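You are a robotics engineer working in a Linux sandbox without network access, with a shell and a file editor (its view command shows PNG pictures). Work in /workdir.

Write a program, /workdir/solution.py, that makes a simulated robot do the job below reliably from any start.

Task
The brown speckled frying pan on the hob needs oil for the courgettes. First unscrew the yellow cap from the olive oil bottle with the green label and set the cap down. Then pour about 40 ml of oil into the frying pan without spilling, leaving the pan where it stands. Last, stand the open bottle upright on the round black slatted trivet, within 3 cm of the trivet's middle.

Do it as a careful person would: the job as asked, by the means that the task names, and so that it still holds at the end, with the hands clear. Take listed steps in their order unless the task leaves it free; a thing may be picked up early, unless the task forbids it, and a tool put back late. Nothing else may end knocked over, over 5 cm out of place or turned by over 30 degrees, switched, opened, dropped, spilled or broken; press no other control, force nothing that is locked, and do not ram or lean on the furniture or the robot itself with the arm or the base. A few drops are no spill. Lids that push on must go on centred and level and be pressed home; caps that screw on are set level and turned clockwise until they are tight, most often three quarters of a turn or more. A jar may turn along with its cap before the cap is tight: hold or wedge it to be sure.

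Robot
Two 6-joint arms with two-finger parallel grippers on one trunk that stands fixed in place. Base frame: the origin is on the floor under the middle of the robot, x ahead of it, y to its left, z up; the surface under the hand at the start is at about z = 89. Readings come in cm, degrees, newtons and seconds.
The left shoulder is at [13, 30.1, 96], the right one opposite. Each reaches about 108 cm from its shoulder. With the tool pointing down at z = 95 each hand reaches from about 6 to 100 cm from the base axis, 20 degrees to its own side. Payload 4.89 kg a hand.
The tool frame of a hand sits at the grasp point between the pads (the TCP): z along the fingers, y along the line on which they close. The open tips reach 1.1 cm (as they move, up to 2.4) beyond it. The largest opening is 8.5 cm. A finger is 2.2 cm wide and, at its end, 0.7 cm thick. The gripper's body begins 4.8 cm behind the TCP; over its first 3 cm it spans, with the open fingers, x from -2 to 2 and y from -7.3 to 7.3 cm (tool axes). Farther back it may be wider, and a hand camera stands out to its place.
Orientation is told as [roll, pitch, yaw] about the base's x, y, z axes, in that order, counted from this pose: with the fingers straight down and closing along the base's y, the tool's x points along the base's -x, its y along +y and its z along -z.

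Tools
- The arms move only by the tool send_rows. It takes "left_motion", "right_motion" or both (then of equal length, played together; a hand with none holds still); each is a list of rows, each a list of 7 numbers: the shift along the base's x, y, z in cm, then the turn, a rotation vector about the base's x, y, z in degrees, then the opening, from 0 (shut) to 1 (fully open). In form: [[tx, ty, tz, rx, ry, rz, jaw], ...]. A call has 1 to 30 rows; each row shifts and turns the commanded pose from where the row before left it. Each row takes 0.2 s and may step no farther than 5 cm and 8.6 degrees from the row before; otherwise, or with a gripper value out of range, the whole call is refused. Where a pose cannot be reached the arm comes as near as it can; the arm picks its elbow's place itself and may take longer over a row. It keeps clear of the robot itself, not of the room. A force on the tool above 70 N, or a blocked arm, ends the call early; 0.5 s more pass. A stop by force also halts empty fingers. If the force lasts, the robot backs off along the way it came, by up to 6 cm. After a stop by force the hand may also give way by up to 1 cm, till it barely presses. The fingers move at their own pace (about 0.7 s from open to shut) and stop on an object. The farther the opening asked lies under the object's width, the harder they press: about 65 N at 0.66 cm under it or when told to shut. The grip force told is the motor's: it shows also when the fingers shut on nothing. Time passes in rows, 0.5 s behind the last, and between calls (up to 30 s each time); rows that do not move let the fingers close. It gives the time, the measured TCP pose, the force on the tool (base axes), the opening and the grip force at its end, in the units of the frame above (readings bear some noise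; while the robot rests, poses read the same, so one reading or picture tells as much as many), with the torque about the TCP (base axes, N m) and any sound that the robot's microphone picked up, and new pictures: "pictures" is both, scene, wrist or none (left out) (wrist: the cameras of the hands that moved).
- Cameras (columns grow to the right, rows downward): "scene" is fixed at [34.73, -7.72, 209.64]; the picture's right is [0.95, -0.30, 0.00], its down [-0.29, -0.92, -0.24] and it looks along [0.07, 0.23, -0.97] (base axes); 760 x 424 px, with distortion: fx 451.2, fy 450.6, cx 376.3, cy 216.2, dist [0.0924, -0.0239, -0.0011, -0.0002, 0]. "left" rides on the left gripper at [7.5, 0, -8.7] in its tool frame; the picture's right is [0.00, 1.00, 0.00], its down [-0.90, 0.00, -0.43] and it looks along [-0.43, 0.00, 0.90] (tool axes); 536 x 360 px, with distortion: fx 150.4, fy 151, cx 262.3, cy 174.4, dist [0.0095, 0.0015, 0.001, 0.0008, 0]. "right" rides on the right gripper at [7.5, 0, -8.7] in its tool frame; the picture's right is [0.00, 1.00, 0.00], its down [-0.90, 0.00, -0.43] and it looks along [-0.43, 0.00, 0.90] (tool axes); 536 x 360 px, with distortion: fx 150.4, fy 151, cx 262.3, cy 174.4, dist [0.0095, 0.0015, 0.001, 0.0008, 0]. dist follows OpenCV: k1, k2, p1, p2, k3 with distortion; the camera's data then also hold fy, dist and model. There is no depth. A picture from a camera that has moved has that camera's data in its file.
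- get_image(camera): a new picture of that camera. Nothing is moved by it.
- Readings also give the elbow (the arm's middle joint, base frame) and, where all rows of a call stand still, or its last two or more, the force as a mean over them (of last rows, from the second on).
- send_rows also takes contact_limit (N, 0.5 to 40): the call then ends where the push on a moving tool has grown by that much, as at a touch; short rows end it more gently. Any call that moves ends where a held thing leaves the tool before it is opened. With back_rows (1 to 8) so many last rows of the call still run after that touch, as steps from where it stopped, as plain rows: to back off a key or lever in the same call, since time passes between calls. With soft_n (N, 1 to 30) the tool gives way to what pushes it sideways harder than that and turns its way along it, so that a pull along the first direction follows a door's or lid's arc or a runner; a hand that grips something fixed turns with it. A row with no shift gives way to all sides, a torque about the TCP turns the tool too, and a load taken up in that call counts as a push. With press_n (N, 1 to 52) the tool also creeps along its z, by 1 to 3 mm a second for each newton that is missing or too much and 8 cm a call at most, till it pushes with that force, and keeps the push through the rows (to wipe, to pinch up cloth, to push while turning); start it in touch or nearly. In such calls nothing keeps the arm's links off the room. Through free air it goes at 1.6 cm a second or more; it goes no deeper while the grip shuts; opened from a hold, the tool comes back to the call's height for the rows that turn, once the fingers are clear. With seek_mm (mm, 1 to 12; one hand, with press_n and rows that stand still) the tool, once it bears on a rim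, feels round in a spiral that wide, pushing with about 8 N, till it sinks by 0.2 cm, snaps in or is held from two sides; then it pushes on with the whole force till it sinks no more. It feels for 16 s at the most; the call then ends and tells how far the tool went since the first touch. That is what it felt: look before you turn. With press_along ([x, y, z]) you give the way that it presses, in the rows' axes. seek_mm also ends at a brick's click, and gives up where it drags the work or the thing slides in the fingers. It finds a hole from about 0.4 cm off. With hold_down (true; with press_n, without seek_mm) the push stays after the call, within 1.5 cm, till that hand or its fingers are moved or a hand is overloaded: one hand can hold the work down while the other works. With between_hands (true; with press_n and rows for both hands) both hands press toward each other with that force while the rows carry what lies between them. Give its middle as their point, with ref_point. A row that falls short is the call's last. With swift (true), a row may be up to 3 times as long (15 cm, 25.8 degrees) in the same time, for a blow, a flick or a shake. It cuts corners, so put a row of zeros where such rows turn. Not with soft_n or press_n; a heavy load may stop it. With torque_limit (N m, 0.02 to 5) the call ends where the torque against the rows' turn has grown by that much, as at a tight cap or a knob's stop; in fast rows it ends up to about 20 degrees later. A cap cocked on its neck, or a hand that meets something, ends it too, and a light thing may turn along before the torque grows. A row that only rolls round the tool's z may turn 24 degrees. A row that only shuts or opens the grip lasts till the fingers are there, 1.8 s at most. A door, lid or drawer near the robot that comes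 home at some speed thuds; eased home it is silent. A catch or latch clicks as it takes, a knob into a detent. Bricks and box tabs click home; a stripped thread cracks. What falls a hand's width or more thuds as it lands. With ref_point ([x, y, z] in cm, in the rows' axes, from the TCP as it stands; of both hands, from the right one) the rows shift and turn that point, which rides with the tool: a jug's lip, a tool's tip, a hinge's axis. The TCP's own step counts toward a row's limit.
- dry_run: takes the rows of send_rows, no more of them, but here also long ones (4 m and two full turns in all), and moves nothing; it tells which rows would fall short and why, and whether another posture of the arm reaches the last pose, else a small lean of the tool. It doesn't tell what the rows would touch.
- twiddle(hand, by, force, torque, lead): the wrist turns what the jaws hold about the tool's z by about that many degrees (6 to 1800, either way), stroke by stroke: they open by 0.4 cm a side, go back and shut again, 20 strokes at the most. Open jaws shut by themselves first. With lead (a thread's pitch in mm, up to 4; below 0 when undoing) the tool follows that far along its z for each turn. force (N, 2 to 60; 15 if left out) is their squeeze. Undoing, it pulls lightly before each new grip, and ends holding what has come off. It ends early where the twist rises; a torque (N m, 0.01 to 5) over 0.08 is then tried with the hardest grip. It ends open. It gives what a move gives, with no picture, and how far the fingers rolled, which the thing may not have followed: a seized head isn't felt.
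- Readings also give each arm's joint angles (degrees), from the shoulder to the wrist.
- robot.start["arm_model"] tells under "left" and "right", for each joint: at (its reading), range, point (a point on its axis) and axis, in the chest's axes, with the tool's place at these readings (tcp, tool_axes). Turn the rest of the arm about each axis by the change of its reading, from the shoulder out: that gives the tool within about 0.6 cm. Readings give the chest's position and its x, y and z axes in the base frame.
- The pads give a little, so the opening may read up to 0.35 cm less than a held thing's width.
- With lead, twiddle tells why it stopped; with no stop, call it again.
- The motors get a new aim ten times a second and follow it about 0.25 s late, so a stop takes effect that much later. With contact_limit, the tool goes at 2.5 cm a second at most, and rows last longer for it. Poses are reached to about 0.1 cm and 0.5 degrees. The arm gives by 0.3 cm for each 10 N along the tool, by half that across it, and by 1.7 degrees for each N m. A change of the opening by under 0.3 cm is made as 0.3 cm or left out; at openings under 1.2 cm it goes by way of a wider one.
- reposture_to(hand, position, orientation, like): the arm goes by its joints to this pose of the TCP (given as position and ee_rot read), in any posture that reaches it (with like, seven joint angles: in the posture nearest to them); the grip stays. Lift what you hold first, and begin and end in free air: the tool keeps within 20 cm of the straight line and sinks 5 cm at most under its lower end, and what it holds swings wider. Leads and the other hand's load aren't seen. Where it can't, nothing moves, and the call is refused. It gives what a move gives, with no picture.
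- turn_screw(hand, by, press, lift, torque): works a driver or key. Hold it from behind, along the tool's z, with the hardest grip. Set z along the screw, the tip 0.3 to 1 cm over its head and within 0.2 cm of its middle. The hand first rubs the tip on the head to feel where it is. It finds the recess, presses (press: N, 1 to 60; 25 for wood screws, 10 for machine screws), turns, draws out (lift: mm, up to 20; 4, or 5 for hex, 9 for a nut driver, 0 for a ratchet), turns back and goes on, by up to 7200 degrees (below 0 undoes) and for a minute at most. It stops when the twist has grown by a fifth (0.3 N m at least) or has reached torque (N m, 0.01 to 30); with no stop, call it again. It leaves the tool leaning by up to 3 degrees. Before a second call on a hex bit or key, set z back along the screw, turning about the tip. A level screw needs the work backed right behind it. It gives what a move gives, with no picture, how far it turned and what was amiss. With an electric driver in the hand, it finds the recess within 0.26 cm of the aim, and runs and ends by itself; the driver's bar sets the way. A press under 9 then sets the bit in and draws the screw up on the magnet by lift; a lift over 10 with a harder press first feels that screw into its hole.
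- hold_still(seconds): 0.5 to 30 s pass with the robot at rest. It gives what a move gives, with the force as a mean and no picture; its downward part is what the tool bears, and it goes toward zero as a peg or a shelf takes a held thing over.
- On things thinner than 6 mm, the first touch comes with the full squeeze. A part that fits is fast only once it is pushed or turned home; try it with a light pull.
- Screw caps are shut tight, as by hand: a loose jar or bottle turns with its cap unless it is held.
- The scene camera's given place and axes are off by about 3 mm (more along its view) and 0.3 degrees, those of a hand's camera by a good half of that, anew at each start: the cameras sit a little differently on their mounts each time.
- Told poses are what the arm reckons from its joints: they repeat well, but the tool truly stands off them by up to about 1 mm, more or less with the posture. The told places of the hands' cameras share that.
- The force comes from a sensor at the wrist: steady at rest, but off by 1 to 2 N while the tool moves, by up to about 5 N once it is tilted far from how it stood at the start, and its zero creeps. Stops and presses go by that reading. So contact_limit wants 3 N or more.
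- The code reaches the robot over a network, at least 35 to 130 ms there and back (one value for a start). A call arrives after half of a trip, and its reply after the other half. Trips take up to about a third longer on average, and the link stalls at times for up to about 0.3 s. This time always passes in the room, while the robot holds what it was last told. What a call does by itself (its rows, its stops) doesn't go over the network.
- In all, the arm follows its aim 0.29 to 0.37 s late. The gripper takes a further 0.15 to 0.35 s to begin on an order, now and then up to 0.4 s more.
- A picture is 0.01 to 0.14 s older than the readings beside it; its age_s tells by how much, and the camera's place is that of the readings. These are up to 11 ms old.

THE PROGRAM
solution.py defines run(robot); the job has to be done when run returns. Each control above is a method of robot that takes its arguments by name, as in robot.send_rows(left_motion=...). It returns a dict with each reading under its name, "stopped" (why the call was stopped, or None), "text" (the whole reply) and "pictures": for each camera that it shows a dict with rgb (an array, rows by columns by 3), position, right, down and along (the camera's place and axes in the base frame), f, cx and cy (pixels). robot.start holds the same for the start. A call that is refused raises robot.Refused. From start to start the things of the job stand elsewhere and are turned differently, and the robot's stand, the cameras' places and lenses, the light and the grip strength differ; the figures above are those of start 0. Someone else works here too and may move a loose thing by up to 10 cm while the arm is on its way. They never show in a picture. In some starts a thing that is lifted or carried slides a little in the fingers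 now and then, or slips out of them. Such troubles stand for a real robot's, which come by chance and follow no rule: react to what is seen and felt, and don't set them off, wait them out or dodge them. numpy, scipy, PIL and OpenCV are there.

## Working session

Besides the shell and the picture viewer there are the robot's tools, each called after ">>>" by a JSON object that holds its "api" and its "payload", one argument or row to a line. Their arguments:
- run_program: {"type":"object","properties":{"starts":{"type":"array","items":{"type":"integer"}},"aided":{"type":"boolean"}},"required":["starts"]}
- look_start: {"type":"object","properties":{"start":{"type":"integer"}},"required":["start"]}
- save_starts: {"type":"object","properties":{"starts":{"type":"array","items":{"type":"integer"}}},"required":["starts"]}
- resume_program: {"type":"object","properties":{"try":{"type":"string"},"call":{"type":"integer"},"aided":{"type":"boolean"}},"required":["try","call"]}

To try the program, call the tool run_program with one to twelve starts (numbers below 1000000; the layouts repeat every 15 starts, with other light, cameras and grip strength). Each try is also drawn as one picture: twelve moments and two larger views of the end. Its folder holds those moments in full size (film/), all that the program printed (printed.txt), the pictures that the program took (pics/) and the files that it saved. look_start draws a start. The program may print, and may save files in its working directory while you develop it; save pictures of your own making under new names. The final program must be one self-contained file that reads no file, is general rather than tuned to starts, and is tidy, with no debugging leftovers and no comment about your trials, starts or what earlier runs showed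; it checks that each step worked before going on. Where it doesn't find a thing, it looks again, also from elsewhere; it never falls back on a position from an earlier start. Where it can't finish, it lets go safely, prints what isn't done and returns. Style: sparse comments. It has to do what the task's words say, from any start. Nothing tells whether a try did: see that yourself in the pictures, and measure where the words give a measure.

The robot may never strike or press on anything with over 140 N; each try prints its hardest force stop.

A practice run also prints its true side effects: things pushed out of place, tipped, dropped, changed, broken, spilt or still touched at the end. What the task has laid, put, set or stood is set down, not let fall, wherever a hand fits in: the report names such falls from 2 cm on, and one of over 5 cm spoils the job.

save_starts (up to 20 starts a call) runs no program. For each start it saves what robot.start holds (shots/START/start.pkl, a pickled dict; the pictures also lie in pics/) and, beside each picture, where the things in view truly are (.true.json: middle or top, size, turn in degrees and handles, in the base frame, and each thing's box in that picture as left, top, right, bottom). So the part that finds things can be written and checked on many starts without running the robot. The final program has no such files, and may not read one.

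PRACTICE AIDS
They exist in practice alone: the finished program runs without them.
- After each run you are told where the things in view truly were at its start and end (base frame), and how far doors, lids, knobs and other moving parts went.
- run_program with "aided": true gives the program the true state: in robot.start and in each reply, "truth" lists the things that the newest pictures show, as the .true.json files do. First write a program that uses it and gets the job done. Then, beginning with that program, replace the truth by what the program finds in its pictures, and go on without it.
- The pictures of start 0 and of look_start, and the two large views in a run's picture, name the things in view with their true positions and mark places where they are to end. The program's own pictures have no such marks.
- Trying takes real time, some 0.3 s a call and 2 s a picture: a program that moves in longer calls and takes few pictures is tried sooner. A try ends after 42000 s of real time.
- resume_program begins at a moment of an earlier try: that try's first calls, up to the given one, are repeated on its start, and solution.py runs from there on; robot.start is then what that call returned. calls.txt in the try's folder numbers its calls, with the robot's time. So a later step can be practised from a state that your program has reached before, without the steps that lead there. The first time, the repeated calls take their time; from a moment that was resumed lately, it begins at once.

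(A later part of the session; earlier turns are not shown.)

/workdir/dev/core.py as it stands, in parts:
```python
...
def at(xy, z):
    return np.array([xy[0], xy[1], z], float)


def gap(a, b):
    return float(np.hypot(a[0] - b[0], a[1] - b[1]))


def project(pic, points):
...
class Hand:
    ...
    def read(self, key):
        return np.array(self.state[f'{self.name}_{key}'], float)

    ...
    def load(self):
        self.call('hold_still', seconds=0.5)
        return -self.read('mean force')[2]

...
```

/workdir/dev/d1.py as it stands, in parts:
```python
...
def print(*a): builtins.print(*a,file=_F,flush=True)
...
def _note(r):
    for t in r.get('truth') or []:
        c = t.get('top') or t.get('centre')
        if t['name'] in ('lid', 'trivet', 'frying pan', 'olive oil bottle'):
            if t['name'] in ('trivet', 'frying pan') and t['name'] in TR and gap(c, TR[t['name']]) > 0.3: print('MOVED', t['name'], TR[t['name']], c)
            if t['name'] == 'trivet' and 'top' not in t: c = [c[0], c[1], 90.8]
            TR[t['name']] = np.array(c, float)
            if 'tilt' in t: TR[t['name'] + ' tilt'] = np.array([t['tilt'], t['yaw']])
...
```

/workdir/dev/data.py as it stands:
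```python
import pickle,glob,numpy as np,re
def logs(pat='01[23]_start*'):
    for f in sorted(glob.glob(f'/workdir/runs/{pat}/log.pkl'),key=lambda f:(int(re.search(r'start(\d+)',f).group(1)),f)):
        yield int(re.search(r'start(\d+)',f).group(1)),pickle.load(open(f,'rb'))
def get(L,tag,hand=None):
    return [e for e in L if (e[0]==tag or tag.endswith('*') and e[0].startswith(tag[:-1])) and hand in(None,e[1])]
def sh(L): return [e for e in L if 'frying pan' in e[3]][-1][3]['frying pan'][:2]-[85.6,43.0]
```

View /tmp/a.png

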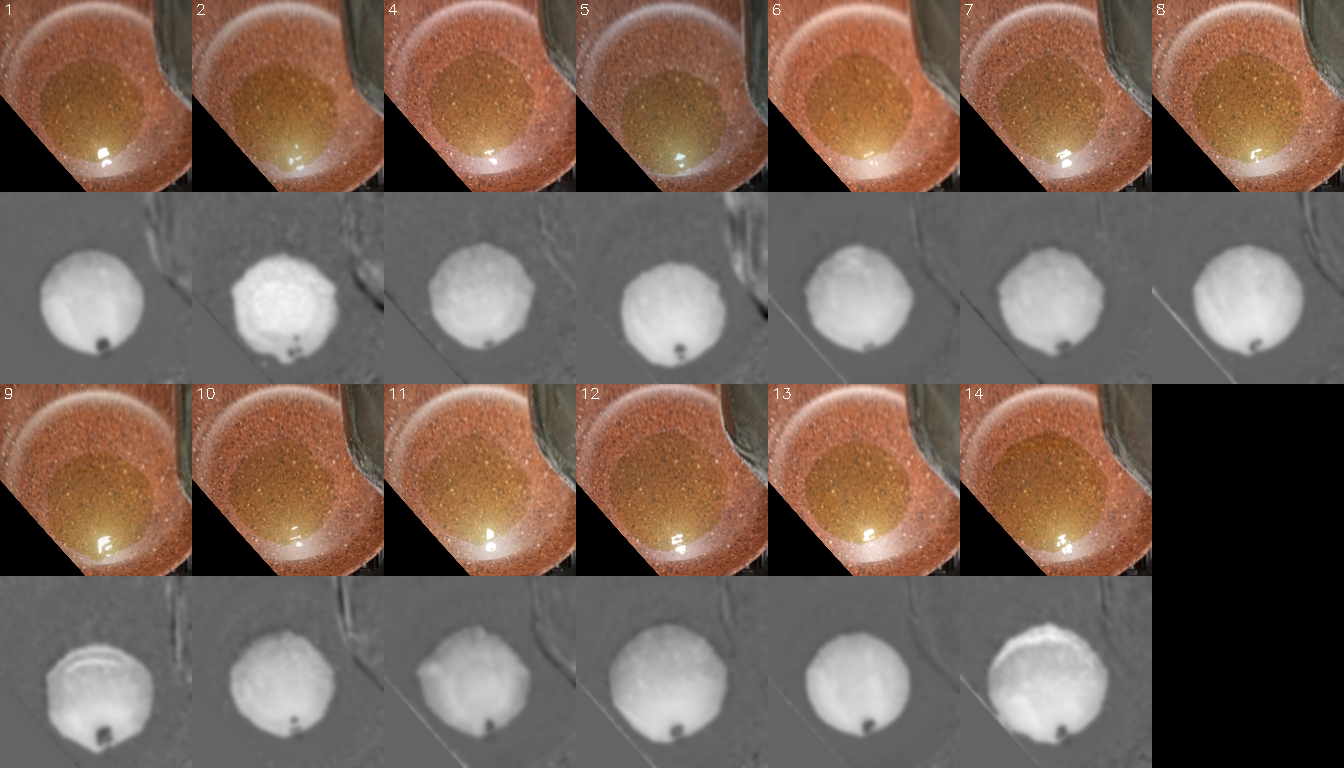

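```bash
cd /workdir/dev; cat > flow.py <<'E'
import glob,re,numpy as np
from scipy.optimize import least_squares
D={}
for f in glob.glob('/workdir/runs/01[23]_start*/notes.txt')+glob.glob('/workdir/runs/012_start*/printed.txt'):
    r=[[float(x) for x in l.split()[1:3]]+[float(l.split()[5])] for l in open(f) if l.startswith('PULSE')]
    if r: D[int(re.search(r'start(\d+)',f).group(1))]=np.array(r)
ks=sorted(D)
def pulse(e,k,n,c):
    v=0
    for _ in range(10): v+=k/10*max(0,e-v/c)**n
    return v
def res(p):
    k,n,c=p[:3]; out=[]
    for s,t0 in zip(ks,p[3:]):
        V=0
        for th,v,_ in D[s][-5:]:
            out.append(pulse(th-t0-V/c,k,n,c)-(v-V)); V=v
    return np.array(out)
r=least_squares(res,[10,1.5,22]+[D[s][D[s][:,1]>0][0,0]-1.2 for s in ks]); print(np.round(r.x,2)); e=res(r.x); print(np.round(e,1)); print(e.std())
print([(x,round(pulse(x,*r.x[:3]),1)) for x in (.5,1,1.5,2,2.5,3)])
for s in ks[:5]: print(s,np.round(np.diff(D[s][:,2]),1))
E
python flow.py; grep -A12 -n '^6[0-9] ' ../runs/013_start14/calls.txt | head -14
```

```text
[ 2.53  2.16 35.13 88.82 90.35 91.15 89.92 90.64 90.36 89.9  89.64 90.8
 90.26 88.72 88.8  88.56]
[ 0.   0.3 -1.4  0.1  1.4  0.  -1.1  0.2  1.6 -1.4  0.   0.  -0.4  1.7
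 -1.8  0.   0.  -3.8  1.   1.7  0.   2.7 -1.3 -0.6  1.   0.   0.   0.1
  1.2 -1.7  0.   0.6 -1.3  1.4 -0.   0.   1.7 -1.   0.6  0.1  0.   0.
 -2.2  0.2  1.6  0.   2.9 -1.4 -0.4 -1.7  0.   0.8  1.1  2.2 -4.   0.
  0.3  1.6  0.4 -3.5  0.   0.9 -1.8  3.4 -0.9]
1.4231574440998171
[(0.5, np.float64(0.5)), (1, np.float64(2.4)), (1.5, np.float64(5.5)), (2, np.float64(9.8)), (2.5, np.float64(15.2)), (3, np.float64(21.7))]
1 [6.1 5.3 5.2 5.4 5.4 6.1 5.3]
2 [5.4 5.2 5.4 5.3 5.7 5.8 5.7 5.6]
4 [5.2 5.2 5.6 5.7 5.7]
5 [5.4 5.3 5.3 5.4 5.7 5.7]
6 [5.3 5.3 5.3 5.3 5.8 5.7 5.7]
60:60 119.3 s send_rows
61:61 122.2 s send_rows
62:62 122.2 s get_image
63:63 123.9 s send_rows
64:64 124.9 s hold_still
65:65 124.9 s get_image
66:66 130.0 s send_rows
67:67 130.0 s get_image
68:68 135.2 s send_rows
69:69 135.2 s get_image
70-70 140.4 s send_rows
71-71 140.4 s get_image
72-72 145.6 s send_rows
73-73 145.6 s get_image
```

```bash
cd /workdir/dev
python - <<'E'
from data import *; from core import *; import cam
rows=[];ims=[]
for s,L in logs():
    r=[]
    for tag in ('s1','s2','s3','r4','hover','atcap','rhover','rhover2','capset'):
        e=get(L,tag)[0]; p=e[2]; c=e[3]['lid']
        uv=project(p,c[None])[0]; rad=np.linalg.norm(project(p,(c+3.3*p['right'])[None])[0]-uv)
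        M=np.array([[rad/28,0,uv[0]-rad],[0,rad/28,uv[1]-rad]],np.float32)
        im=cv2.warpAffine(p['rgb'],M,(56,56),flags=cv2.INTER_LINEAR|cv2.WARP_INVERSE_MAP)
        f=np.log(im.astype(np.float32)+8); gb=f[...,1]-f[...,2]; rg=f[...,0]-f[...,1]
        g=np.clip((gb-.25)/.3,0,1)*np.clip((rg+.08)/.1,0,1)*np.clip((gb*.75-rg)/.12,0,1)
        r.append(np.hstack([im,np.repeat((g*255).astype(np.uint8)[...,None],3,2)]))
        rows.append((np.median(gb[20:36,20:36]),np.median(rg[20:36,20:36])))
    ims.append(np.hstack(r))
rows=np.array(rows); print(np.percentile(rows,[0,5,50,95,100],axis=0).round(2))
cv2.imwrite('/tmp/a.png',np.vstack(ims)[...,::-1])
E
```

```text
[[0.   0.  ]
 [0.11 0.01]
 [0.71 0.21]
 [0.8  0.26]
 [0.85 0.28]]
```

View /tmp/a.png

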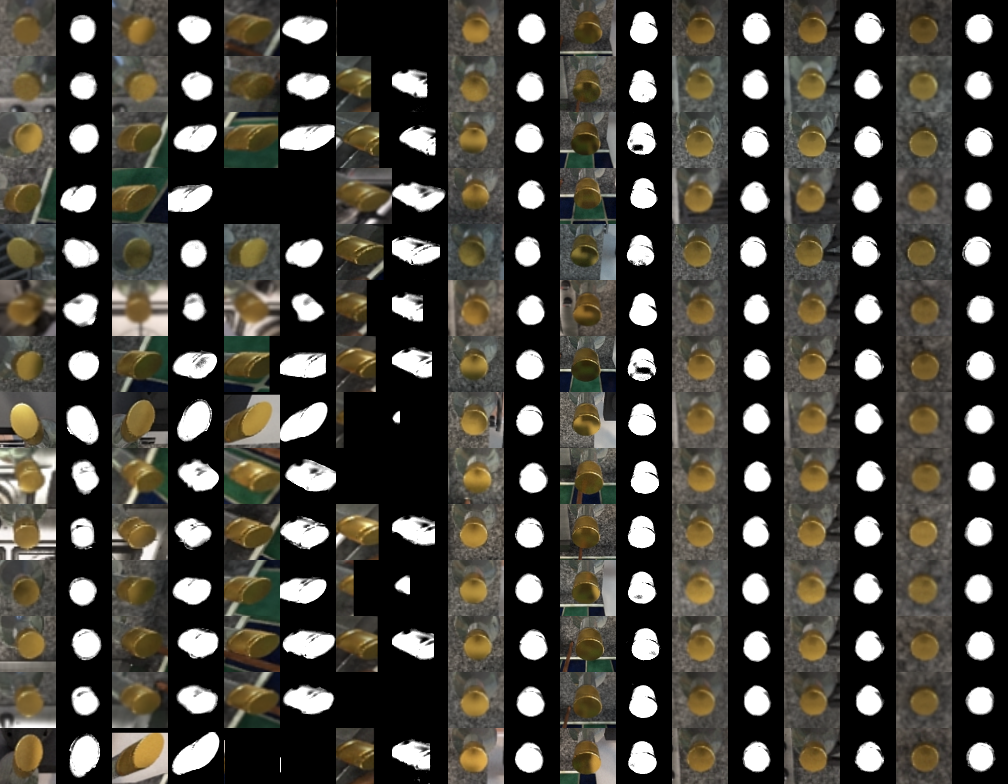

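```bash
cd /workdir/dev; python - <<'E'
from data import *; from core import *
ims=[]
for s,L in logs():
    if s not in (1,2,4,6,9,12,14): continue
    r=[]
    for tag,h in (('s1',None),('s2',None),('s3',None),('r1',None),('r5',None),('capover',None),('triv1',None),('triv2',None),('triv3',None),('end','right'),('end','left')):
        e=get(L,tag,h)[0]; p=e[2]; c=e[3]['trivet']
        g=np.arange(-14,14,.2); X,Y=np.meshgrid(c[0]-g,c[1]-g,indexing='ij')
        uv=project(p,np.stack([X,Y,np.full_like(X,90.8)],-1)); r.append(cv2.remap(p['rgb'],uv[...,0],uv[...,1],cv2.INTER_LINEAR))
    ims.append(np.hstack(r))
cv2.imwrite('/tmp/a.png',np.clip(np.vstack(ims)[...,::-1]*1.4,0,255))
E
```

```text
[ WARN:0@0.520] global loadsave.cpp:1063 imwrite_ Unsupported depth image for selected encoder is fallbacked to CV_8U.
```

View /tmp/a.png

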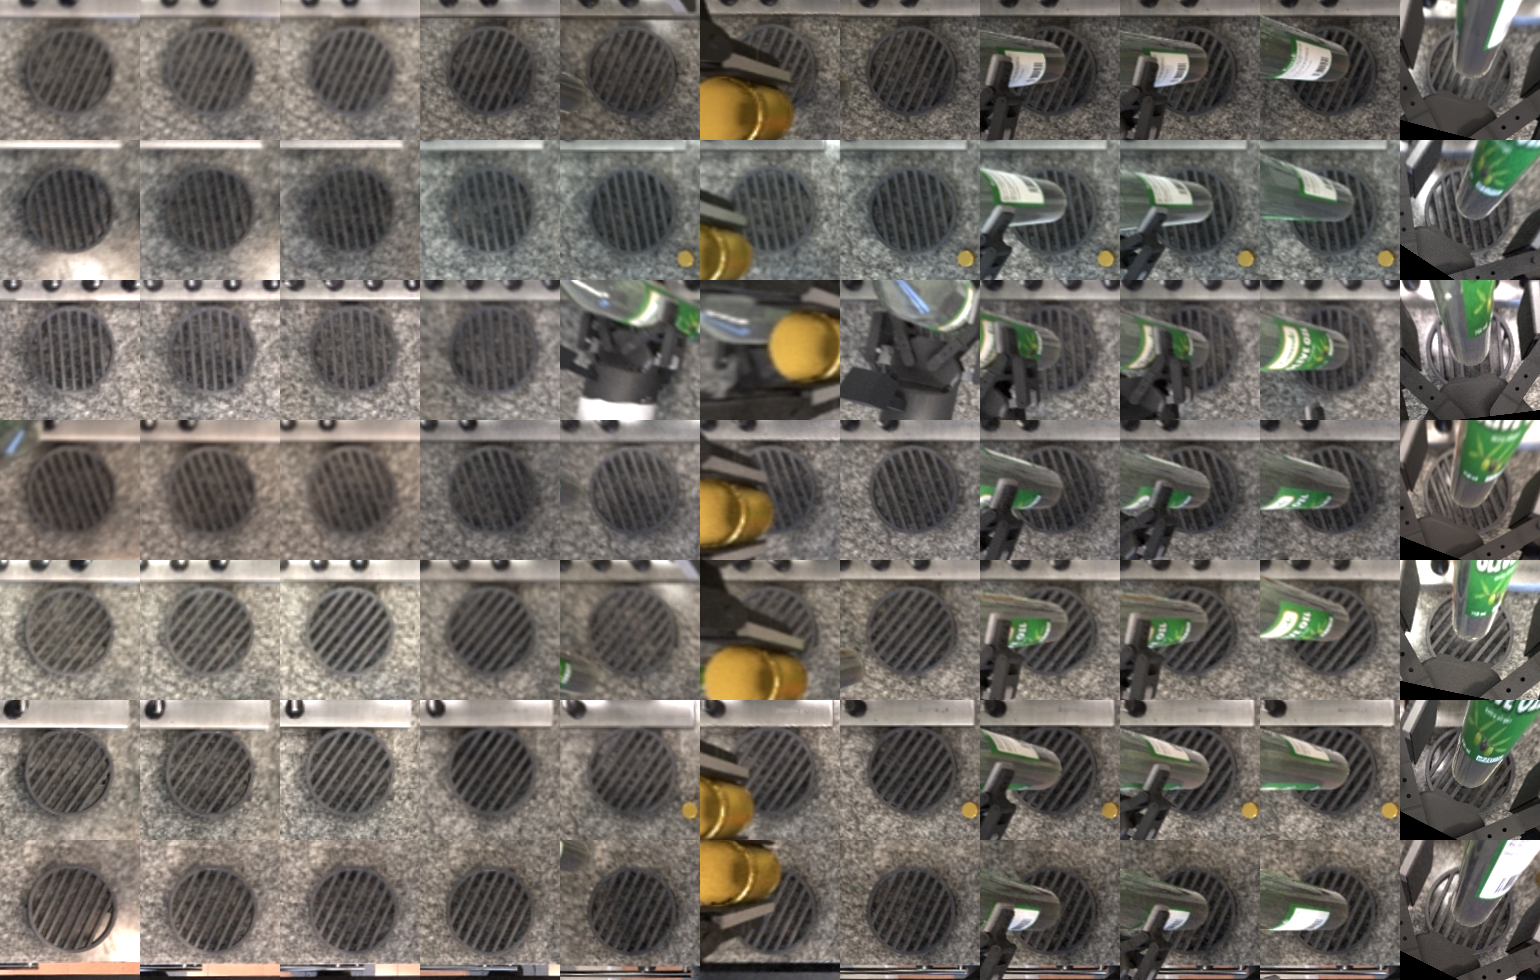

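```bash
cd /workdir/dev; python - <<'E'
from data import *; from core import *; import cam
acc=[]
for i in range(40):
    s,T=cam.load(i); c=np.array(T['trivet']['top']); a=np.radians(T['trivet']['yaw'])
    for h in('left','right'):
        p=dict(s['pictures'][h]); p['position']=np.array(p['position'])
        g=np.arange(-13,13.01,.1); U,V=np.meshgrid(g,g,indexing='ij')
        P=np.stack([c[0]+U*np.cos(a)-V*np.sin(a),c[1]+U*np.sin(a)+V*np.cos(a),np.full_like(U,90.8)],-1)
        uv=project(p,P)
        if uv[...,1].max()>195 or uv.min()<0: continue
        im=np.log(cv2.remap(p['rgb'],uv[...,0],uv[...,1],cv2.INTER_CUBIC).astype(np.float32).mean(2)+8); acc.append(im-im.mean())
m=np.mean(acc,0); print(len(acc)); r=np.hypot(U,V)
print('radial',[(x,round(float(m[abs(r-x)<.15].mean()),2)) for x in np.arange(6.5,12.1,.5)])
pr=m[100:160].mean(0); pr2=m[:,100:160].mean(1)
for q in(pr,pr2): print([round(g[i],1) for i in range(3,258) if q[i]==q[i-3:i+4].max() and abs(g[i])<9.5],np.ptp(q[70:190]).round(2))
cv2.imwrite('/tmp/a.png',np.clip(128+m*250,0,255).astype(np.uint8))
E
```

```text
37
radial [(np.float64(6.5), -0.35), (np.float64(7.0), -0.37), (np.float64(7.5), -0.38), (np.float64(8.0), -0.28), (np.float64(8.5), -0.14), (np.float64(9.0), -0.08), (np.float64(9.5), -0.01), (np.float64(10.0), 0.07), (np.float64(10.5), 0.14), (np.float64(11.0), 0.18), (np.float64(11.5), 0.22), (np.float64(12.0), 0.24)]
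[np.float64(-6.2), np.float64(-4.2), np.float64(-2.1), np.float64(-0.1), np.float64(1.9), np.float64(4.0), np.float64(6.0)] 0.36
[np.float64(-8.3), np.float64(-6.4), np.float64(-3.7), np.float64(-2.7), np.float64(0.3), np.float64(1.2), np.float64(2.5), np.float64(3.3), np.float64(4.4), np.float64(5.3), np.float64(5.8)] 0.05
```

View /tmp/a.png

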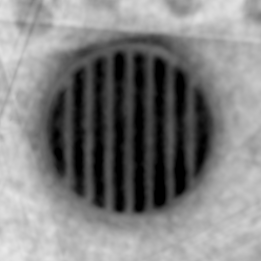

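```bash
cd /workdir/dev; cat > see.py <<'E'
from core import *
COUNTER_Z = 89.0
BOTTLE_R, BOTTLE_H = 3.8, 27.8
CAP_R, CAP_H = 1.65, 2.6
TRIVET_R, TRIVET_H, SLAT_PITCH = 9.0, 1.8, 2.04
PAN_R, PAN_RIM_Z, PAN_FLOOR_Z = 14.15, 98.5, 94.2
CAP_TOP_Z = COUNTER_Z + 28.1
CIRCLE = np.array([[np.cos(a), np.sin(a)] for a in np.linspace(0, 2 * np.pi, 36, endpoint=False)])
# <<<


def back_project(pic, pixel, z):
    lens = np.array([[pic['f'], 0, pic['cx']], [0, pic['fy'], pic['cy']], [0, 0, 1]])
    x, y = cv2.undistortPoints(np.array([[pixel]], float), lens, np.array(pic['dist'], float))[0, 0]
    ray = x * pic['right'] + y * pic['down'] + pic['along']
    return (pic['position'] + ray * (z - pic['position'][2]) / ray[2])[:2]


def grid(xs, ys, res):
    return np.stack(np.meshgrid(np.arange(*xs, res), np.arange(*ys, res), indexing='ij'), -1)


def around(xy, reach, res):
    return grid((xy[0] - reach, xy[0] + reach + 1e-6), (xy[1] - reach, xy[1] + reach + 1e-6), res)


def top_view(pic, places, z):
    """Log colours of the picture on a level plane, and where that plane is seen past the fingers."""
    pixels = project(pic, np.dstack([places, np.full(places.shape[:2], z)]))
    u, v = pixels[..., 0], pixels[..., 1]
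    rgb = cv2.remap(pic['rgb'], u, v, cv2.INTER_CUBIC, borderMode=cv2.BORDER_REPLICATE)
    seen = (u > 2) & (u < pic['rgb'].shape[1] - 3) & (v > 2) & (v < pic['cy'] + 16 + 0.4 * np.maximum(abs(u - pic['cx']) - 90, 0))
    return np.log(rgb.astype(np.float32) + 8), seen


def blur(image, sigma):
    return cv2.GaussianBlur(image.astype(np.float32), (0, 0), sigma)


def outline(pixels):
    hull = cv2.convexHull(pixels.astype(np.float32))
    m = cv2.moments(hull)
    return hull, m['m00'], np.array([m['m10'], m['m01']]) / max(m['m00'], 1e-6)


def find_caps(pic, top_z=CAP_TOP_Z):
    """(overlap, place) of each gold blob that fits a cap at that height, best first."""
    red, green, blue = np.log(blur(pic['rgb'], 0.7) + 8).transpose(2, 0, 1)
    gold = (green - blue > 0.4) & (red - green > -0.03) & (red - green < 0.7 * (green - blue) - 0.04)
    gold = cv2.morphologyEx(gold.astype(np.uint8), cv2.MORPH_CLOSE, np.ones((3, 3)))
    found = []
    for contour in cv2.findContours(gold, cv2.RETR_EXTERNAL, cv2.CHAIN_APPROX_NONE)[0]:
        blob, area, middle = outline(contour[:, 0])
        if area < 12 or cv2.contourArea(contour) < 0.6 * area:
            continue
        xy = target = back_project(pic, middle, top_z - CAP_H / 2)
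        if gap(xy, pic['position']) > 2.2 * (pic['position'][2] - top_z):
            continue
        for _ in range(3):
            rims = [at(p, z) for p in xy + CAP_R * CIRCLE for z in (top_z, top_z - CAP_H)]
            model, model_area, model_middle = outline(project(pic, rims))
            xy = xy + target - back_project(pic, model_middle, top_z - CAP_H / 2)
        shared = cv2.intersectConvexConvex(blob, model)[0]
        found.append((shared / (area + model_area - shared), xy))
    return sorted((f for f in found if f[0] > 0.45), key=lambda f: -f[0])


def find_trivet(pic, places, res=0.25):
    """(match, place) of the best fit of the slatted disc within the given places."""
    def detail(image):
        return blur(image, 0.25 / res) - blur(image, 2.0 / res)

    colours, seen = top_view(pic, places, COUNTER_Z + TRIVET_H)
    image = np.tanh(detail(colours.mean(2)) / 0.2).astype(np.float32) * seen
    patch = around((0, 0), 11, res)
    radius = np.linalg.norm(patch, axis=2)
    half = len(patch) // 2
    image = cv2.copyMakeBorder(image, half, half, half, half, cv2.BORDER_CONSTANT)
    best = (-1.0, None)
    for way in np.radians(np.arange(0, 180, 4)):
        gaps = (np.cos(2 * np.pi * patch @ [np.cos(way), np.sin(way)] / SLAT_PITCH) < 0) & (radius < TRIVET_R - 0.9)
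        model = detail(-1.0 * gaps - 0.5 * (radius < TRIVET_R)) * (radius < 11)
        match = cv2.matchTemplate(image, model, cv2.TM_CCORR) / np.abs(model).sum()
        i = np.unravel_index(match.argmax(), match.shape)
        best = max(best, (float(match[i]), places[i]), key=lambda b: b[0])
    return best
E
cat > t1.py <<'E'
from data import *; from see import *; import cam,time
print('cap')
for tag in ('s1','s2','s3','hover','atcap','rhover','rhover2','capset'):
    E=[];S=[];F=[]
    for s,L in logs():
        e=get(L,tag)[0]; c=e[3]['lid']; f=find_caps(e[2],c[2]+1)
        g=[x for x in f if gap(x[1],c)<3]; o=[x[0] for x in f if gap(x[1],c)>=3]
        if g: E.append(g[0][1]-c[:2]); S.append(g[0][0])
        F+=o
    E=np.array(E); print(tag,len(E),'bias',E.mean(0).round(2),'sd',E.std(0).round(2),'max',np.abs(E).max().round(2),'iou',np.round([min(S),np.median(S)],2),'false',np.round(sorted(F)[-4:],2),len(F))
print('trivet')
for tag,h in (('s1',None),('s2',None),('s3',None),('r1',None),('r2',None),('r5',None),('triv1',None),('triv2',None),('triv3',None),('end','right')):
    E=[];S=[];F=[]
    for s,L in logs():
        if not get(L,tag,h): continue
        e=get(L,tag,h)[0]; c=e[3]['trivet']; G=grid((15,72),(-40,60),.25)
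        m,xy=find_trivet(e[2],G); E.append(gap(xy,c)); S.append(m)
        if s%3==0: F.append(max(find_trivet(e[2],grid((15,72),(c[1]+9,70),.25))[0],find_trivet(e[2],grid((15,72),(-60,c[1]-9),.25))[0]))
    print(tag,'err',np.round(sorted(E)[-5:],1),'match',np.round(sorted(S)[:3],2),np.median(S).round(2),'false',np.round(F,2))
E
time python t1.py
```

```text
cap
s1 14 bias [ 0.18 -0.17] sd [0.16 0.23] max 0.57 iou [0.6  0.69] false [0.57 0.57 0.58 0.59] 15
s2 14 bias [ 0.1  -0.13] sd [0.15 0.31] max 0.85 iou [0.48 0.7 ] false [0.55 0.57] 2
s3 12 bias [ 0.13 -0.08] sd [0.14 0.33] max 0.63 iou [0.58 0.71] false [0.56 0.56 0.57 0.59] 7
hover 14 bias [0.23 0.14] sd [0.17 0.16] max 0.54 iou [0.68 0.75] false [0.45 0.52 0.53 0.62] 4
atcap 14 bias [0.19 0.11] sd [0.15 0.21] max 0.43 iou [0.69 0.79] false [] 0
rhover 14 bias [0.06 0.12] sd [0.12 0.11] max 0.36 iou [0.7  0.74] false [] 0
rhover2 14 bias [0.03 0.1 ] sd [0.13 0.11] max 0.34 iou [0.71 0.76] false [] 0
capset 14 bias [0.1  0.07] sd [0.13 0.11] max 0.38 iou [0.67 0.73] false [] 0
trivet
s1 err [0.7 0.9 0.9 1.1 1.2] match [0.31 0.32 0.35] 0.42 false [0.18 0.15 0.15 0.16]
s2 err [0.7 0.9 0.9 1.  1.2] match [0.34 0.34 0.35] 0.46 false [0.17 0.15 0.17 0.2 ]
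s3 err [0.7 0.7 0.7 0.8 1.3] match [0.29 0.33 0.39] 0.5 false [0.17 0.17 0.17 0.18]
r1 err [0.5 0.5 0.6 0.7 0.7] match [0.31 0.35 0.38] 0.46 false [0.19 0.15 0.14 0.16]
r2 err [0.5 0.5 0.8 0.9 1.1] match [0.28 0.32 0.37] 0.44 false [0.15 0.14 0.13 0.13]
r5 err [0.5 0.8 0.9 1.1 2.7] match [0.2  0.28 0.35] 0.43 false [0.18 0.17 0.17 0.17]
triv1 err [0.7 0.7 0.7 0.7 9.4] match [0.22 0.41 0.42] 0.5 false [0.16 0.12 0.16]
triv2 err [1.7 2.1 2.2 2.3 2.5] match [0.21 0.23 0.23] 0.29 false [0.17 0.17 0.18]
triv3 err [1.6 2.  2.2 2.5 2.6] match [0.21 0.23 0.25] 0.27 false [0.14 0.17 0.16]
end err [1.1 1.6 1.9 2.2 2.6] match [0.2  0.22 0.25] 0.28 false [0.16 0.2  0.2 ]
real	0m18.107s
user	0m17.384s
sys	0m0.916s
```

```bash
cd /workdir/dev; cat > t2.py <<'E'
from data import *; import see; from see import *
LL=list(logs())
for r,h in ((1.65,2.0),(1.65,2.6),(1.65,3.2),(1.8,2.6),(1.8,3.2),(1.5,2.6),(1.65,3.8)):
    see.CAP_R,see.CAP_H=r,h; out=[]
    for tag in ('s1','s2','hover','atcap','rhover'):
        E=[];S=[];F=[0]
        for s,L in LL:
            e=get(L,tag)[0]; c=e[3]['lid']; f=find_caps(e[2],c[2]+1)
            g=[x for x in f if gap(x[1],c)<3]; F+=[x[0] for x in f if gap(x[1],c)>=3]
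            if g: E.append(g[0][1]-c[:2]); S.append(g[0][0])
        out.append(f"{tag} {np.mean(E,0).round(2)} {min(S):.2f}/{np.median(S):.2f} f{max(F):.2f}")
    print(r,h,' | '.join(out))
ims=[]
for s,L in LL:
    c=sh(L)+[94.5,39.6]; r=[]
    for tag in('pan','pan2'):
        if not get(L,tag): r.append(r[0]*0); continue
        G=around(c,22,.25)[::-1,::-1]; col,seen=top_view(get(L,tag)[0][2],G,98.5); im=(np.exp(col)-8).clip(0,255).astype(np.uint8).copy()
        im[~seen]//=3; cv2.circle(im,(88,88),57,(0,255,255),1); r.append(im)
    ims.append(np.vstack(r))
cv2.imwrite('/tmp/a.png',np.vstack([np.hstack(ims[:7]),np.hstack(ims[7:])])[...,::-1])
E
python t2.py
```

```text
1.65 2.0 s1 [ 0.13 -0.18] 0.64/0.73 f0.61 | s2 [ 0.04 -0.29] 0.51/0.77 f0.51 | hover [0.23 0.06] 0.71/0.78 f0.56 | atcap [ 0.19 -0.05] 0.72/0.83 f0.00 | rhover [0.06 0.04] 0.73/0.77 f0.00
1.65 2.6 s1 [ 0.18 -0.17] 0.60/0.69 f0.59 | s2 [ 0.1  -0.13] 0.48/0.70 f0.57 | hover [0.23 0.14] 0.68/0.75 f0.62 | atcap [0.19 0.11] 0.69/0.79 f0.00 | rhover [0.06 0.12] 0.70/0.74 f0.00
1.65 3.2 s1 [ 0.24 -0.16] 0.57/0.66 f0.58 | s2 [0.15 0.06] 0.60/0.66 f0.63 | hover [0.24 0.21] 0.66/0.72 f0.68 | atcap [0.2  0.26] 0.66/0.75 f0.00 | rhover [0.06 0.19] 0.67/0.72 f0.00
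1.8 2.6 s1 [ 0.19 -0.17] 0.52/0.60 f0.61 | s2 [ 0.11 -0.12] 0.57/0.61 f0.56 | hover [0.23 0.14] 0.58/0.65 f0.64 | atcap [0.19 0.11] 0.60/0.69 f0.00 | rhover [0.06 0.12] 0.60/0.64 f0.00
1.8 3.2 s1 [ 0.24 -0.17] 0.49/0.57 f0.62 | s2 [0.16 0.05] 0.53/0.57 f0.61 | hover [0.24 0.21] 0.57/0.63 f0.68 | atcap [0.2  0.26] 0.57/0.66 f0.00 | rhover [0.06 0.19] 0.58/0.62 f0.00
1.5 2.6 s1 [ 0.18 -0.17] 0.70/0.80 f0.57 | s2 [ 0.09 -0.12] 0.56/0.81 f0.58 | hover [0.23 0.14] 0.80/0.88 f0.60 | atcap [0.19 0.11] 0.80/0.91 f0.00 | rhover [0.06 0.12] 0.82/0.87 f0.00
1.65 3.8 s1 [ 0.29 -0.16] 0.54/0.62 f0.63 | s2 [0.2  0.23] 0.56/0.61 f0.68 | hover [0.24 0.28] 0.63/0.70 f0.73 | atcap [0.2 0.4] 0.63/0.72 f0.00 | rhover [0.06 0.26] 0.65/0.69 f0.00
```

View /tmp/a.png

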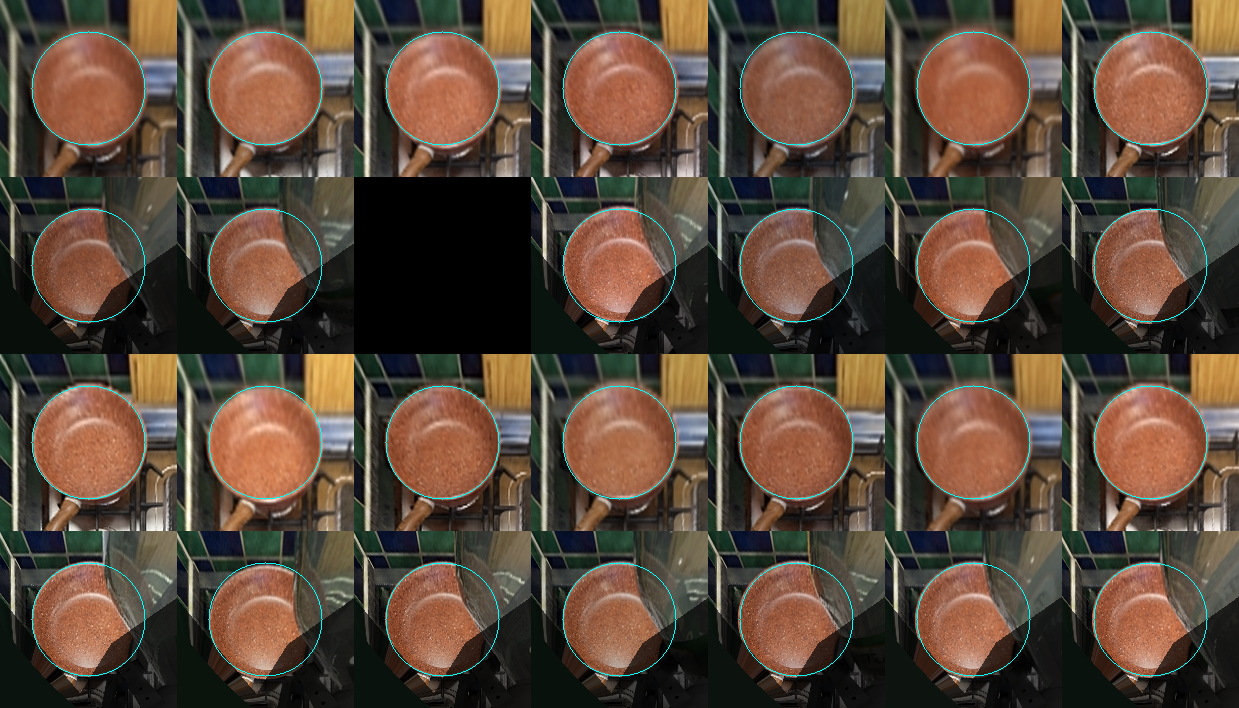

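```bash
cd /workdir/dev; sed -i 's/^CAP_R, CAP_H = .*/CAP_R, CAP_H = 1.55, 2.2/' see.py; cat >> see.py <<'E'


def find_pan(pic, places, res=0.25):
    """(match, middle) of the best fit of the red-brown bowl within the given places."""
    colours, _ = top_view(pic, places, PAN_RIM_Z)
    red, green, blue = blur(colours, 0.4 / res).transpose(2, 0, 1)
    brown = ((red - green > 0.2) & (red - green > 0.85 * (green - blue))).astype(np.float32)
    radius = np.linalg.norm(around((0, 0), PAN_R + 2, res), axis=2)
    inside, rim, outside = radius < PAN_R, abs(radius - PAN_R + 1) < 1, abs(radius - PAN_R - 1) < 1
    model = 0.3 * inside / inside.sum() + 0.7 * rim / rim.sum() - 0.7 * outside / outside.sum()
    match = cv2.filter2D(brown, -1, model.astype(np.float32), borderType=cv2.BORDER_CONSTANT)
    i = np.unravel_index(match.argmax(), match.shape)
    return float(match[i]), places[i]


def grain(pic, places, z, res):
    colours, seen = top_view(pic, places, z)
    grey = colours.mean(2)
    fine = blur(grey, 0.35 / res) - blur(grey, 0.9 / res)
    return fine / np.sqrt(blur(fine ** 2, 0.7 / res) + 0.008 ** 2) * seen, blur(colours, 0.4 / res)


def bare_counter(first, second, places, res=0.25):
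    """How far each place is from anything but bare counter, whose grain alone matches in two views."""
    (a, colours), (b, _) = (grain(pic, places, COUNTER_Z, res) for pic in (first, second))
    shifts = [np.roll(b, (i, j), (0, 1)) for i in range(-2, 3) for j in range(-2, 3)]
    b = max(shifts, key=lambda moved: (a * moved).sum())
    match = blur(a * b, 1.3 / res)
    bare = (match > 0.3) & (np.ptp(colours, axis=2) < 0.3)
    return cv2.distanceTransform(np.pad(bare, 1).astype(np.uint8), cv2.DIST_L2, 5)[1:-1, 1:-1] * res, match
E
cat > t3.py <<'E'
from data import *; from see import *
LL=list(logs())
for tag in('pan','pan2','pan3','empty'):
    E=[];S=[]
    for s,L in LL:
        if not get(L,tag): continue
        c=sh(L)+[94.5,39.6]; m,xy=find_pan(get(L,tag)[0][2],grid((50,130),(-25,70),.25)); E.append(xy-c); S.append(m)
    print(tag,np.mean(E,0).round(2),np.std(E,0).round(2),np.abs(E).max().round(2),np.round([min(S),max(S)],2))
ims=[]
for s,L in LL:
    G=grid((18,68),(-42,38),.25); a,b=get(L,'s2')[0][2],get(L,'s3')[0][2]
    d,m=bare_counter(a,b,G); im=(np.exp(top_view(b,G,89)[0])-8).clip(0,255).astype(np.uint8).copy()
    for lv,col in((0.1,(255,0,0)),(4.5,(0,255,0))): cv2.drawContours(im,cv2.findContours((d>lv).astype(np.uint8),cv2.RETR_LIST,cv2.CHAIN_APPROX_NONE)[0],-1,col,1)
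    ims.append(im[::-1,::-1]); print(s,np.percentile(m[d>3],[5,50]).round(2) if (d>3).any() else None,end=' ')
ims.append(ims[0]*0)
cv2.imwrite('/tmp/a.png',np.vstack([np.hstack(ims[i:i+5]) for i in(0,5,10)])[...,::-1])
E
python t3.py
```

```text
pan [0.68 0.11] [0.52 0.31] 1.75 [0.62 0.72]
pan2 [-0.15  0.53] [0.25 0.29] 0.9 [0.57 0.65]
pan3 [-0.12  0.55] [0.27 0.27] 0.9 [0.52 0.63]
empty [-13.83   6.75] [16.79  7.83] 36.0 [0.47 0.53]
1 [0.51 0.8 ] 2 [0.5  0.74] 3 [0.47 0.81] 4 [0.56 0.77] 5 [0.6 0.8] 6 [0.51 0.75] 7 [0.6  0.81] 8 [0.65 0.82] 9 [0.6  0.81] 10 [0.6  0.81] 11 [0.66 0.83] 12 [0.66 0.83] 13 [0.6 0.8] 14 [0.52 0.75] 
```

View /tmp/a.png

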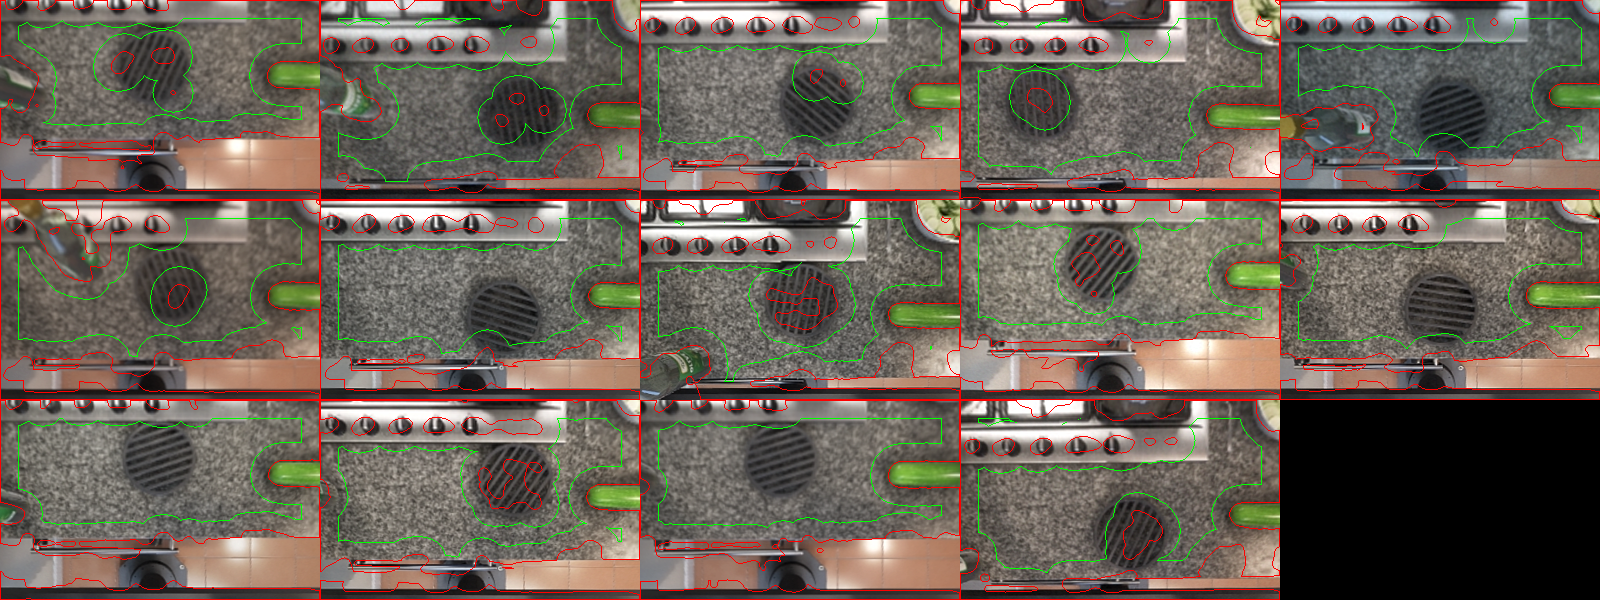

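```bash
cd /workdir/dev; python - <<'E'
s=open('see.py').read()
s=s.replace("""    grey = colours.mean(2)
    fine = blur(grey, 0.35 / res) - blur(grey, 0.9 / res)
    return fine / np.sqrt(blur(fine ** 2, 0.7 / res) + 0.008 ** 2) * seen, blur(colours, 0.4 / res)""",
"""    smooth = blur(colours.mean(2), 0.35 / res)
    fine = smooth - cv2.blur(smooth, (7, 1))
    edges = smooth - cv2.blur(smooth, (1, 7))
    return fine / np.sqrt(blur(0.7 * fine ** 2 + 0.3 * edges ** 2, 0.7 / res) + 0.008 ** 2) * seen, blur(colours, 0.4 / res)""")
s=s.replace("match = blur(a * b, 1.3 / res)","match = blur(a * b, 1.1 / res)").replace("(match > 0.3)","(match > 0.28)")
open('see.py','w').write(s)
E
python t3.py | tail -1
```

```text
1 [0.46 0.69] 2 [0.39 0.6 ] 3 [0.46 0.7 ] 4 [0.44 0.66] 5 [0.5  0.72] 6 [0.42 0.64] 7 [0.54 0.77] 8 [0.55 0.78] 9 [0.46 0.7 ] 10 [0.51 0.75] 11 [0.52 0.75] 12 [0.56 0.78] 13 [0.5  0.73] 14 [0.45 0.7 ] 
```

View /tmp/a.png

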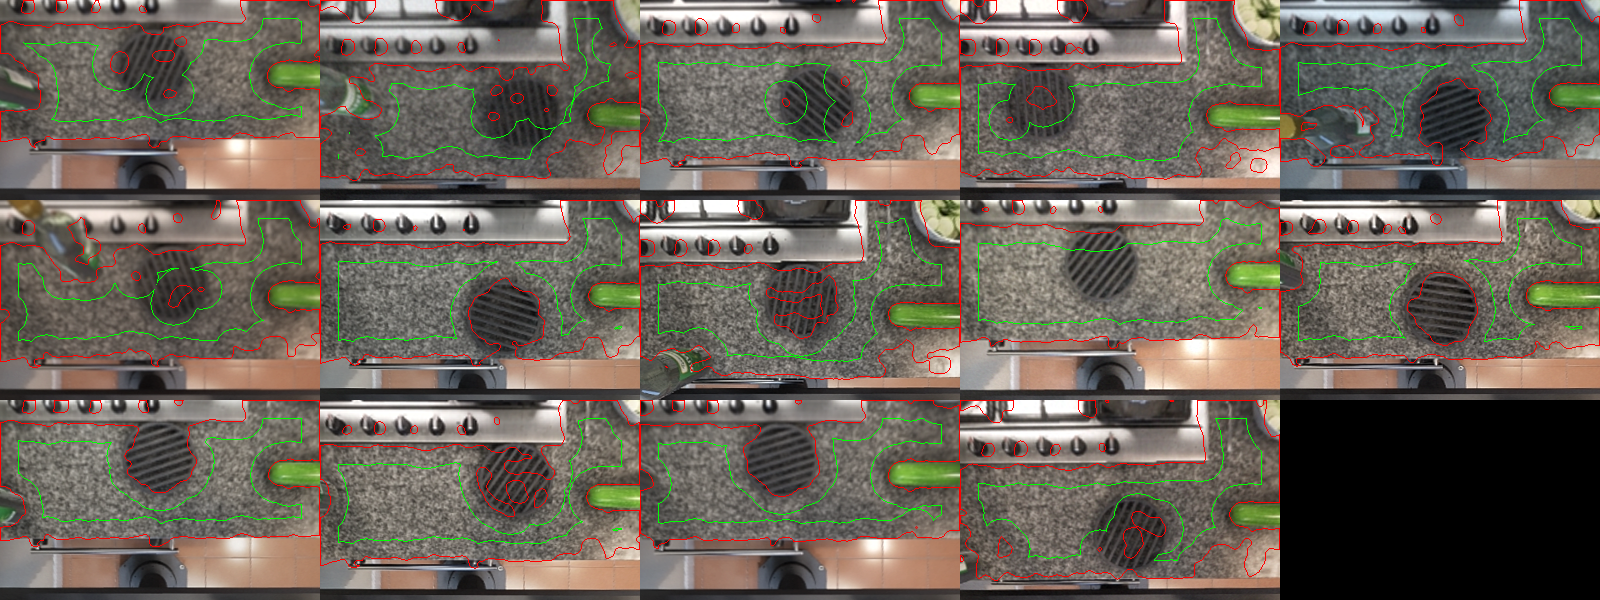

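```bash
cd /workdir/dev; python - <<'E'
s=open('see.py').read()
s=s.replace("""    bare = (match > 0.28) & (np.ptp(colours, axis=2) < 0.3)
""","""    other = cv2.morphologyEx((match < 0.24).astype(np.uint8), cv2.MORPH_OPEN, np.ones((9, 9)))
    bare = (other == 0) & (np.ptp(colours, axis=2) < 0.35)
""")
open('see.py','w').write(s)
E
python - <<'E'
from data import *; from see import *
out=[]
for tag,h in(('pre','left'),('end','left'),('end','right')):
    acc=[];ex=[]
    for s,L in logs():
        if not get(L,tag,h): continue
        e=get(L,tag,h)[0]; p=e[2]; c=e[3]['olive oil bottle']; base=c-[0,0,13.9]
        d=c[:2]-p['position'][:2]; D=np.linalg.norm(d); d/=D; n=np.array([-d[1],d[0]])
        H,Rr=np.meshgrid(np.arange(29,-1,-.1),np.arange(-6,6,.1),indexing='ij')
        t=np.arcsin(Rr/D); xy=c[:2]+Rr[...,None]*(np.cos(t)[...,None]*n-np.sin(t)[...,None]*d)
        uv=project(p,np.dstack([xy,base[2]+H])); im=cv2.remap(p['rgb'],uv[...,0],uv[...,1],cv2.INTER_CUBIC)
        f=blur(np.log(im.astype(np.float32)+8),1); acc.append(np.linalg.norm(np.gradient(f,axis=1),axis=2)); ex.append(im)
    m=np.median(acc,0); out+=[np.repeat(np.clip(m*1500,0,255).astype(np.uint8)[...,None],3,2),ex[0],ex[3],ex[6]]
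cv2.imwrite('/tmp/a.png',np.hstack(out)[...,::-1])
E
```

```text
(no output)
```

View /tmp/a.png

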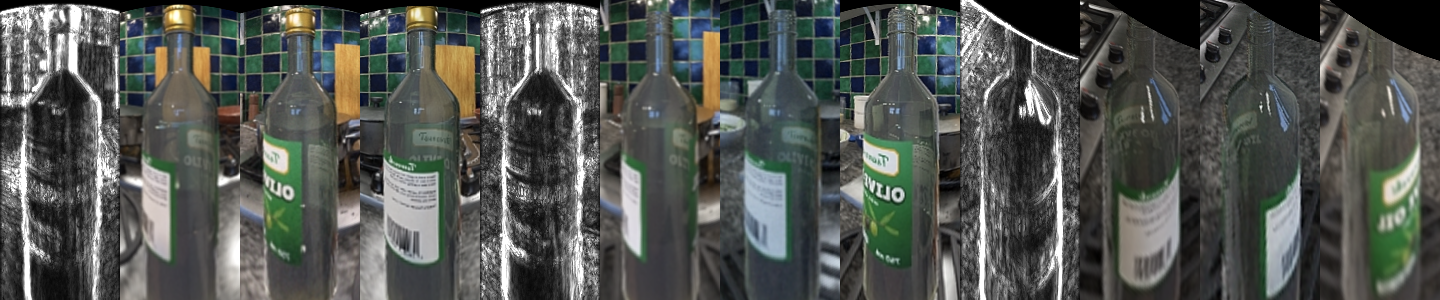

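```bash
cd /workdir/dev; cat >> see.py <<'E'


def find_bottle(pics, places, foot_z):
    """(match, place) of the upright bottle whose outline lies best on the pictures' edges."""
    heights = np.arange(2.0, 26.0, 1.0)
    radii = np.interp(heights, [18.2, 19.2, 22.0], [3.75, 3.5, 1.45])
    spots = places.reshape(-1, 2)
    match = np.zeros(len(spots))
    for pic in pics:
        colours = blur(np.log(pic['rgb'].astype(np.float32) + 8), 0.7)
        sight = spots - pic['position'][:2]
        distance = np.maximum(np.linalg.norm(sight, axis=1), 6)[:, None]

        def along(side, margin):
            angle = np.arctan2(sight[:, 1], sight[:, 0])[:, None] + side * np.arccos(-(radii + margin) / distance)
            x, y = spots[:, :1] + (radii + margin) * np.cos(angle), spots[:, 1:] + (radii + margin) * np.sin(angle)
            pixels = project(pic, np.stack([x, y, np.broadcast_to(foot_z + heights, x.shape)], -1))
            return cv2.remap(colours, pixels[..., 0], pixels[..., 1], cv2.INTER_LINEAR, borderMode=cv2.BORDER_REPLICATE)

        for side in (-1, 1):
            outer, inner, core = (along(side, margin) for margin in (0.25, -0.25, -0.75))
            edge, within = (np.minimum(np.linalg.norm(a - b, axis=2) / 0.4, 1) for a, b in ((outer, inner), (inner, core)))
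            match += (edge - 0.7 * within).mean(1) / (2 * len(pics))
    return float(match.max()), spots[match.argmax()]
E
cat > t4.py <<'E'
from data import *; from see import *; import time
LL=list(logs())
for tags in([('pre','left')],[('end','left')],[('end','right')],[('end','left'),('end','right')],[('r4','right')],[('s2','left'),('s3','left')]):
    E=[];S=[];F=[];t=time.time()
    for s,L in LL:
        if not get(L,*tags[0]): continue
        es=[get(L,*t_)[0] for t_ in tags]; c=es[0][3]['olive oil bottle']; pics=[e[2] for e in es]
        m,xy=find_bottle(pics,around(c+[.07,.05,0],6,.15),c[2]-13.9); E.append(xy-c[:2]); S.append(m)
        G=around(c,10,.2).reshape(-1,2); F.append(find_bottle(pics,G[np.hypot(*(G-c[:2]).T)>3],c[2]-13.9)[0])
    E=np.array(E); print(tags,'bias',np.median(E,0).round(2),'worst x',np.sort(abs(E[:,0]))[-3:].round(2),'y',np.sort(abs(E[:,1]))[-3:].round(2),'match',np.round([min(S),np.median(S)],2),'false',np.round([np.median(F),max(F)],2),round(time.time()-t))
E
python t4.py
```

```text
[('pre', 'left')] bias [ 1.79 -0.25] worst x [4.72 4.87 5.48] y [1.15 1.3  1.6 ] match [0.45 0.5 ] false [0.47 0.54] 4
[('end', 'left')] bias [ 0.97 -0.4 ] worst x [2.63 3.98 5.63] y [0.85 1.   1.  ] match [0.47 0.51] false [0.46 0.51] 4
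[('end', 'right')] bias [-0.23 -0.4 ] worst x [0.67 2.93 3.53] y [2.2 4.6 5.5] match [0.43 0.48] false [0.43 0.48] 4
[('end', 'left'), ('end', 'right')] bias [0.07 0.05] worst x [0.37 0.38 2.62] y [0.55 1.3  1.75] match [0.38 0.4 ] false [0.37 0.38] 9
[('r4', 'right')] bias [1.87 2.  ] worst x [4.72 4.87 5.92] y [5.   5.95 6.05] match [0.33 0.38] false [0.39 0.46] 4
[('s2', 'left'), ('s3', 'left')] bias [-0.01 -1.  ] worst x [3.53 5.62 5.77] y [5.05 5.65 5.8 ] match [0.3 0.4] false [0.34 0.43] 7
```

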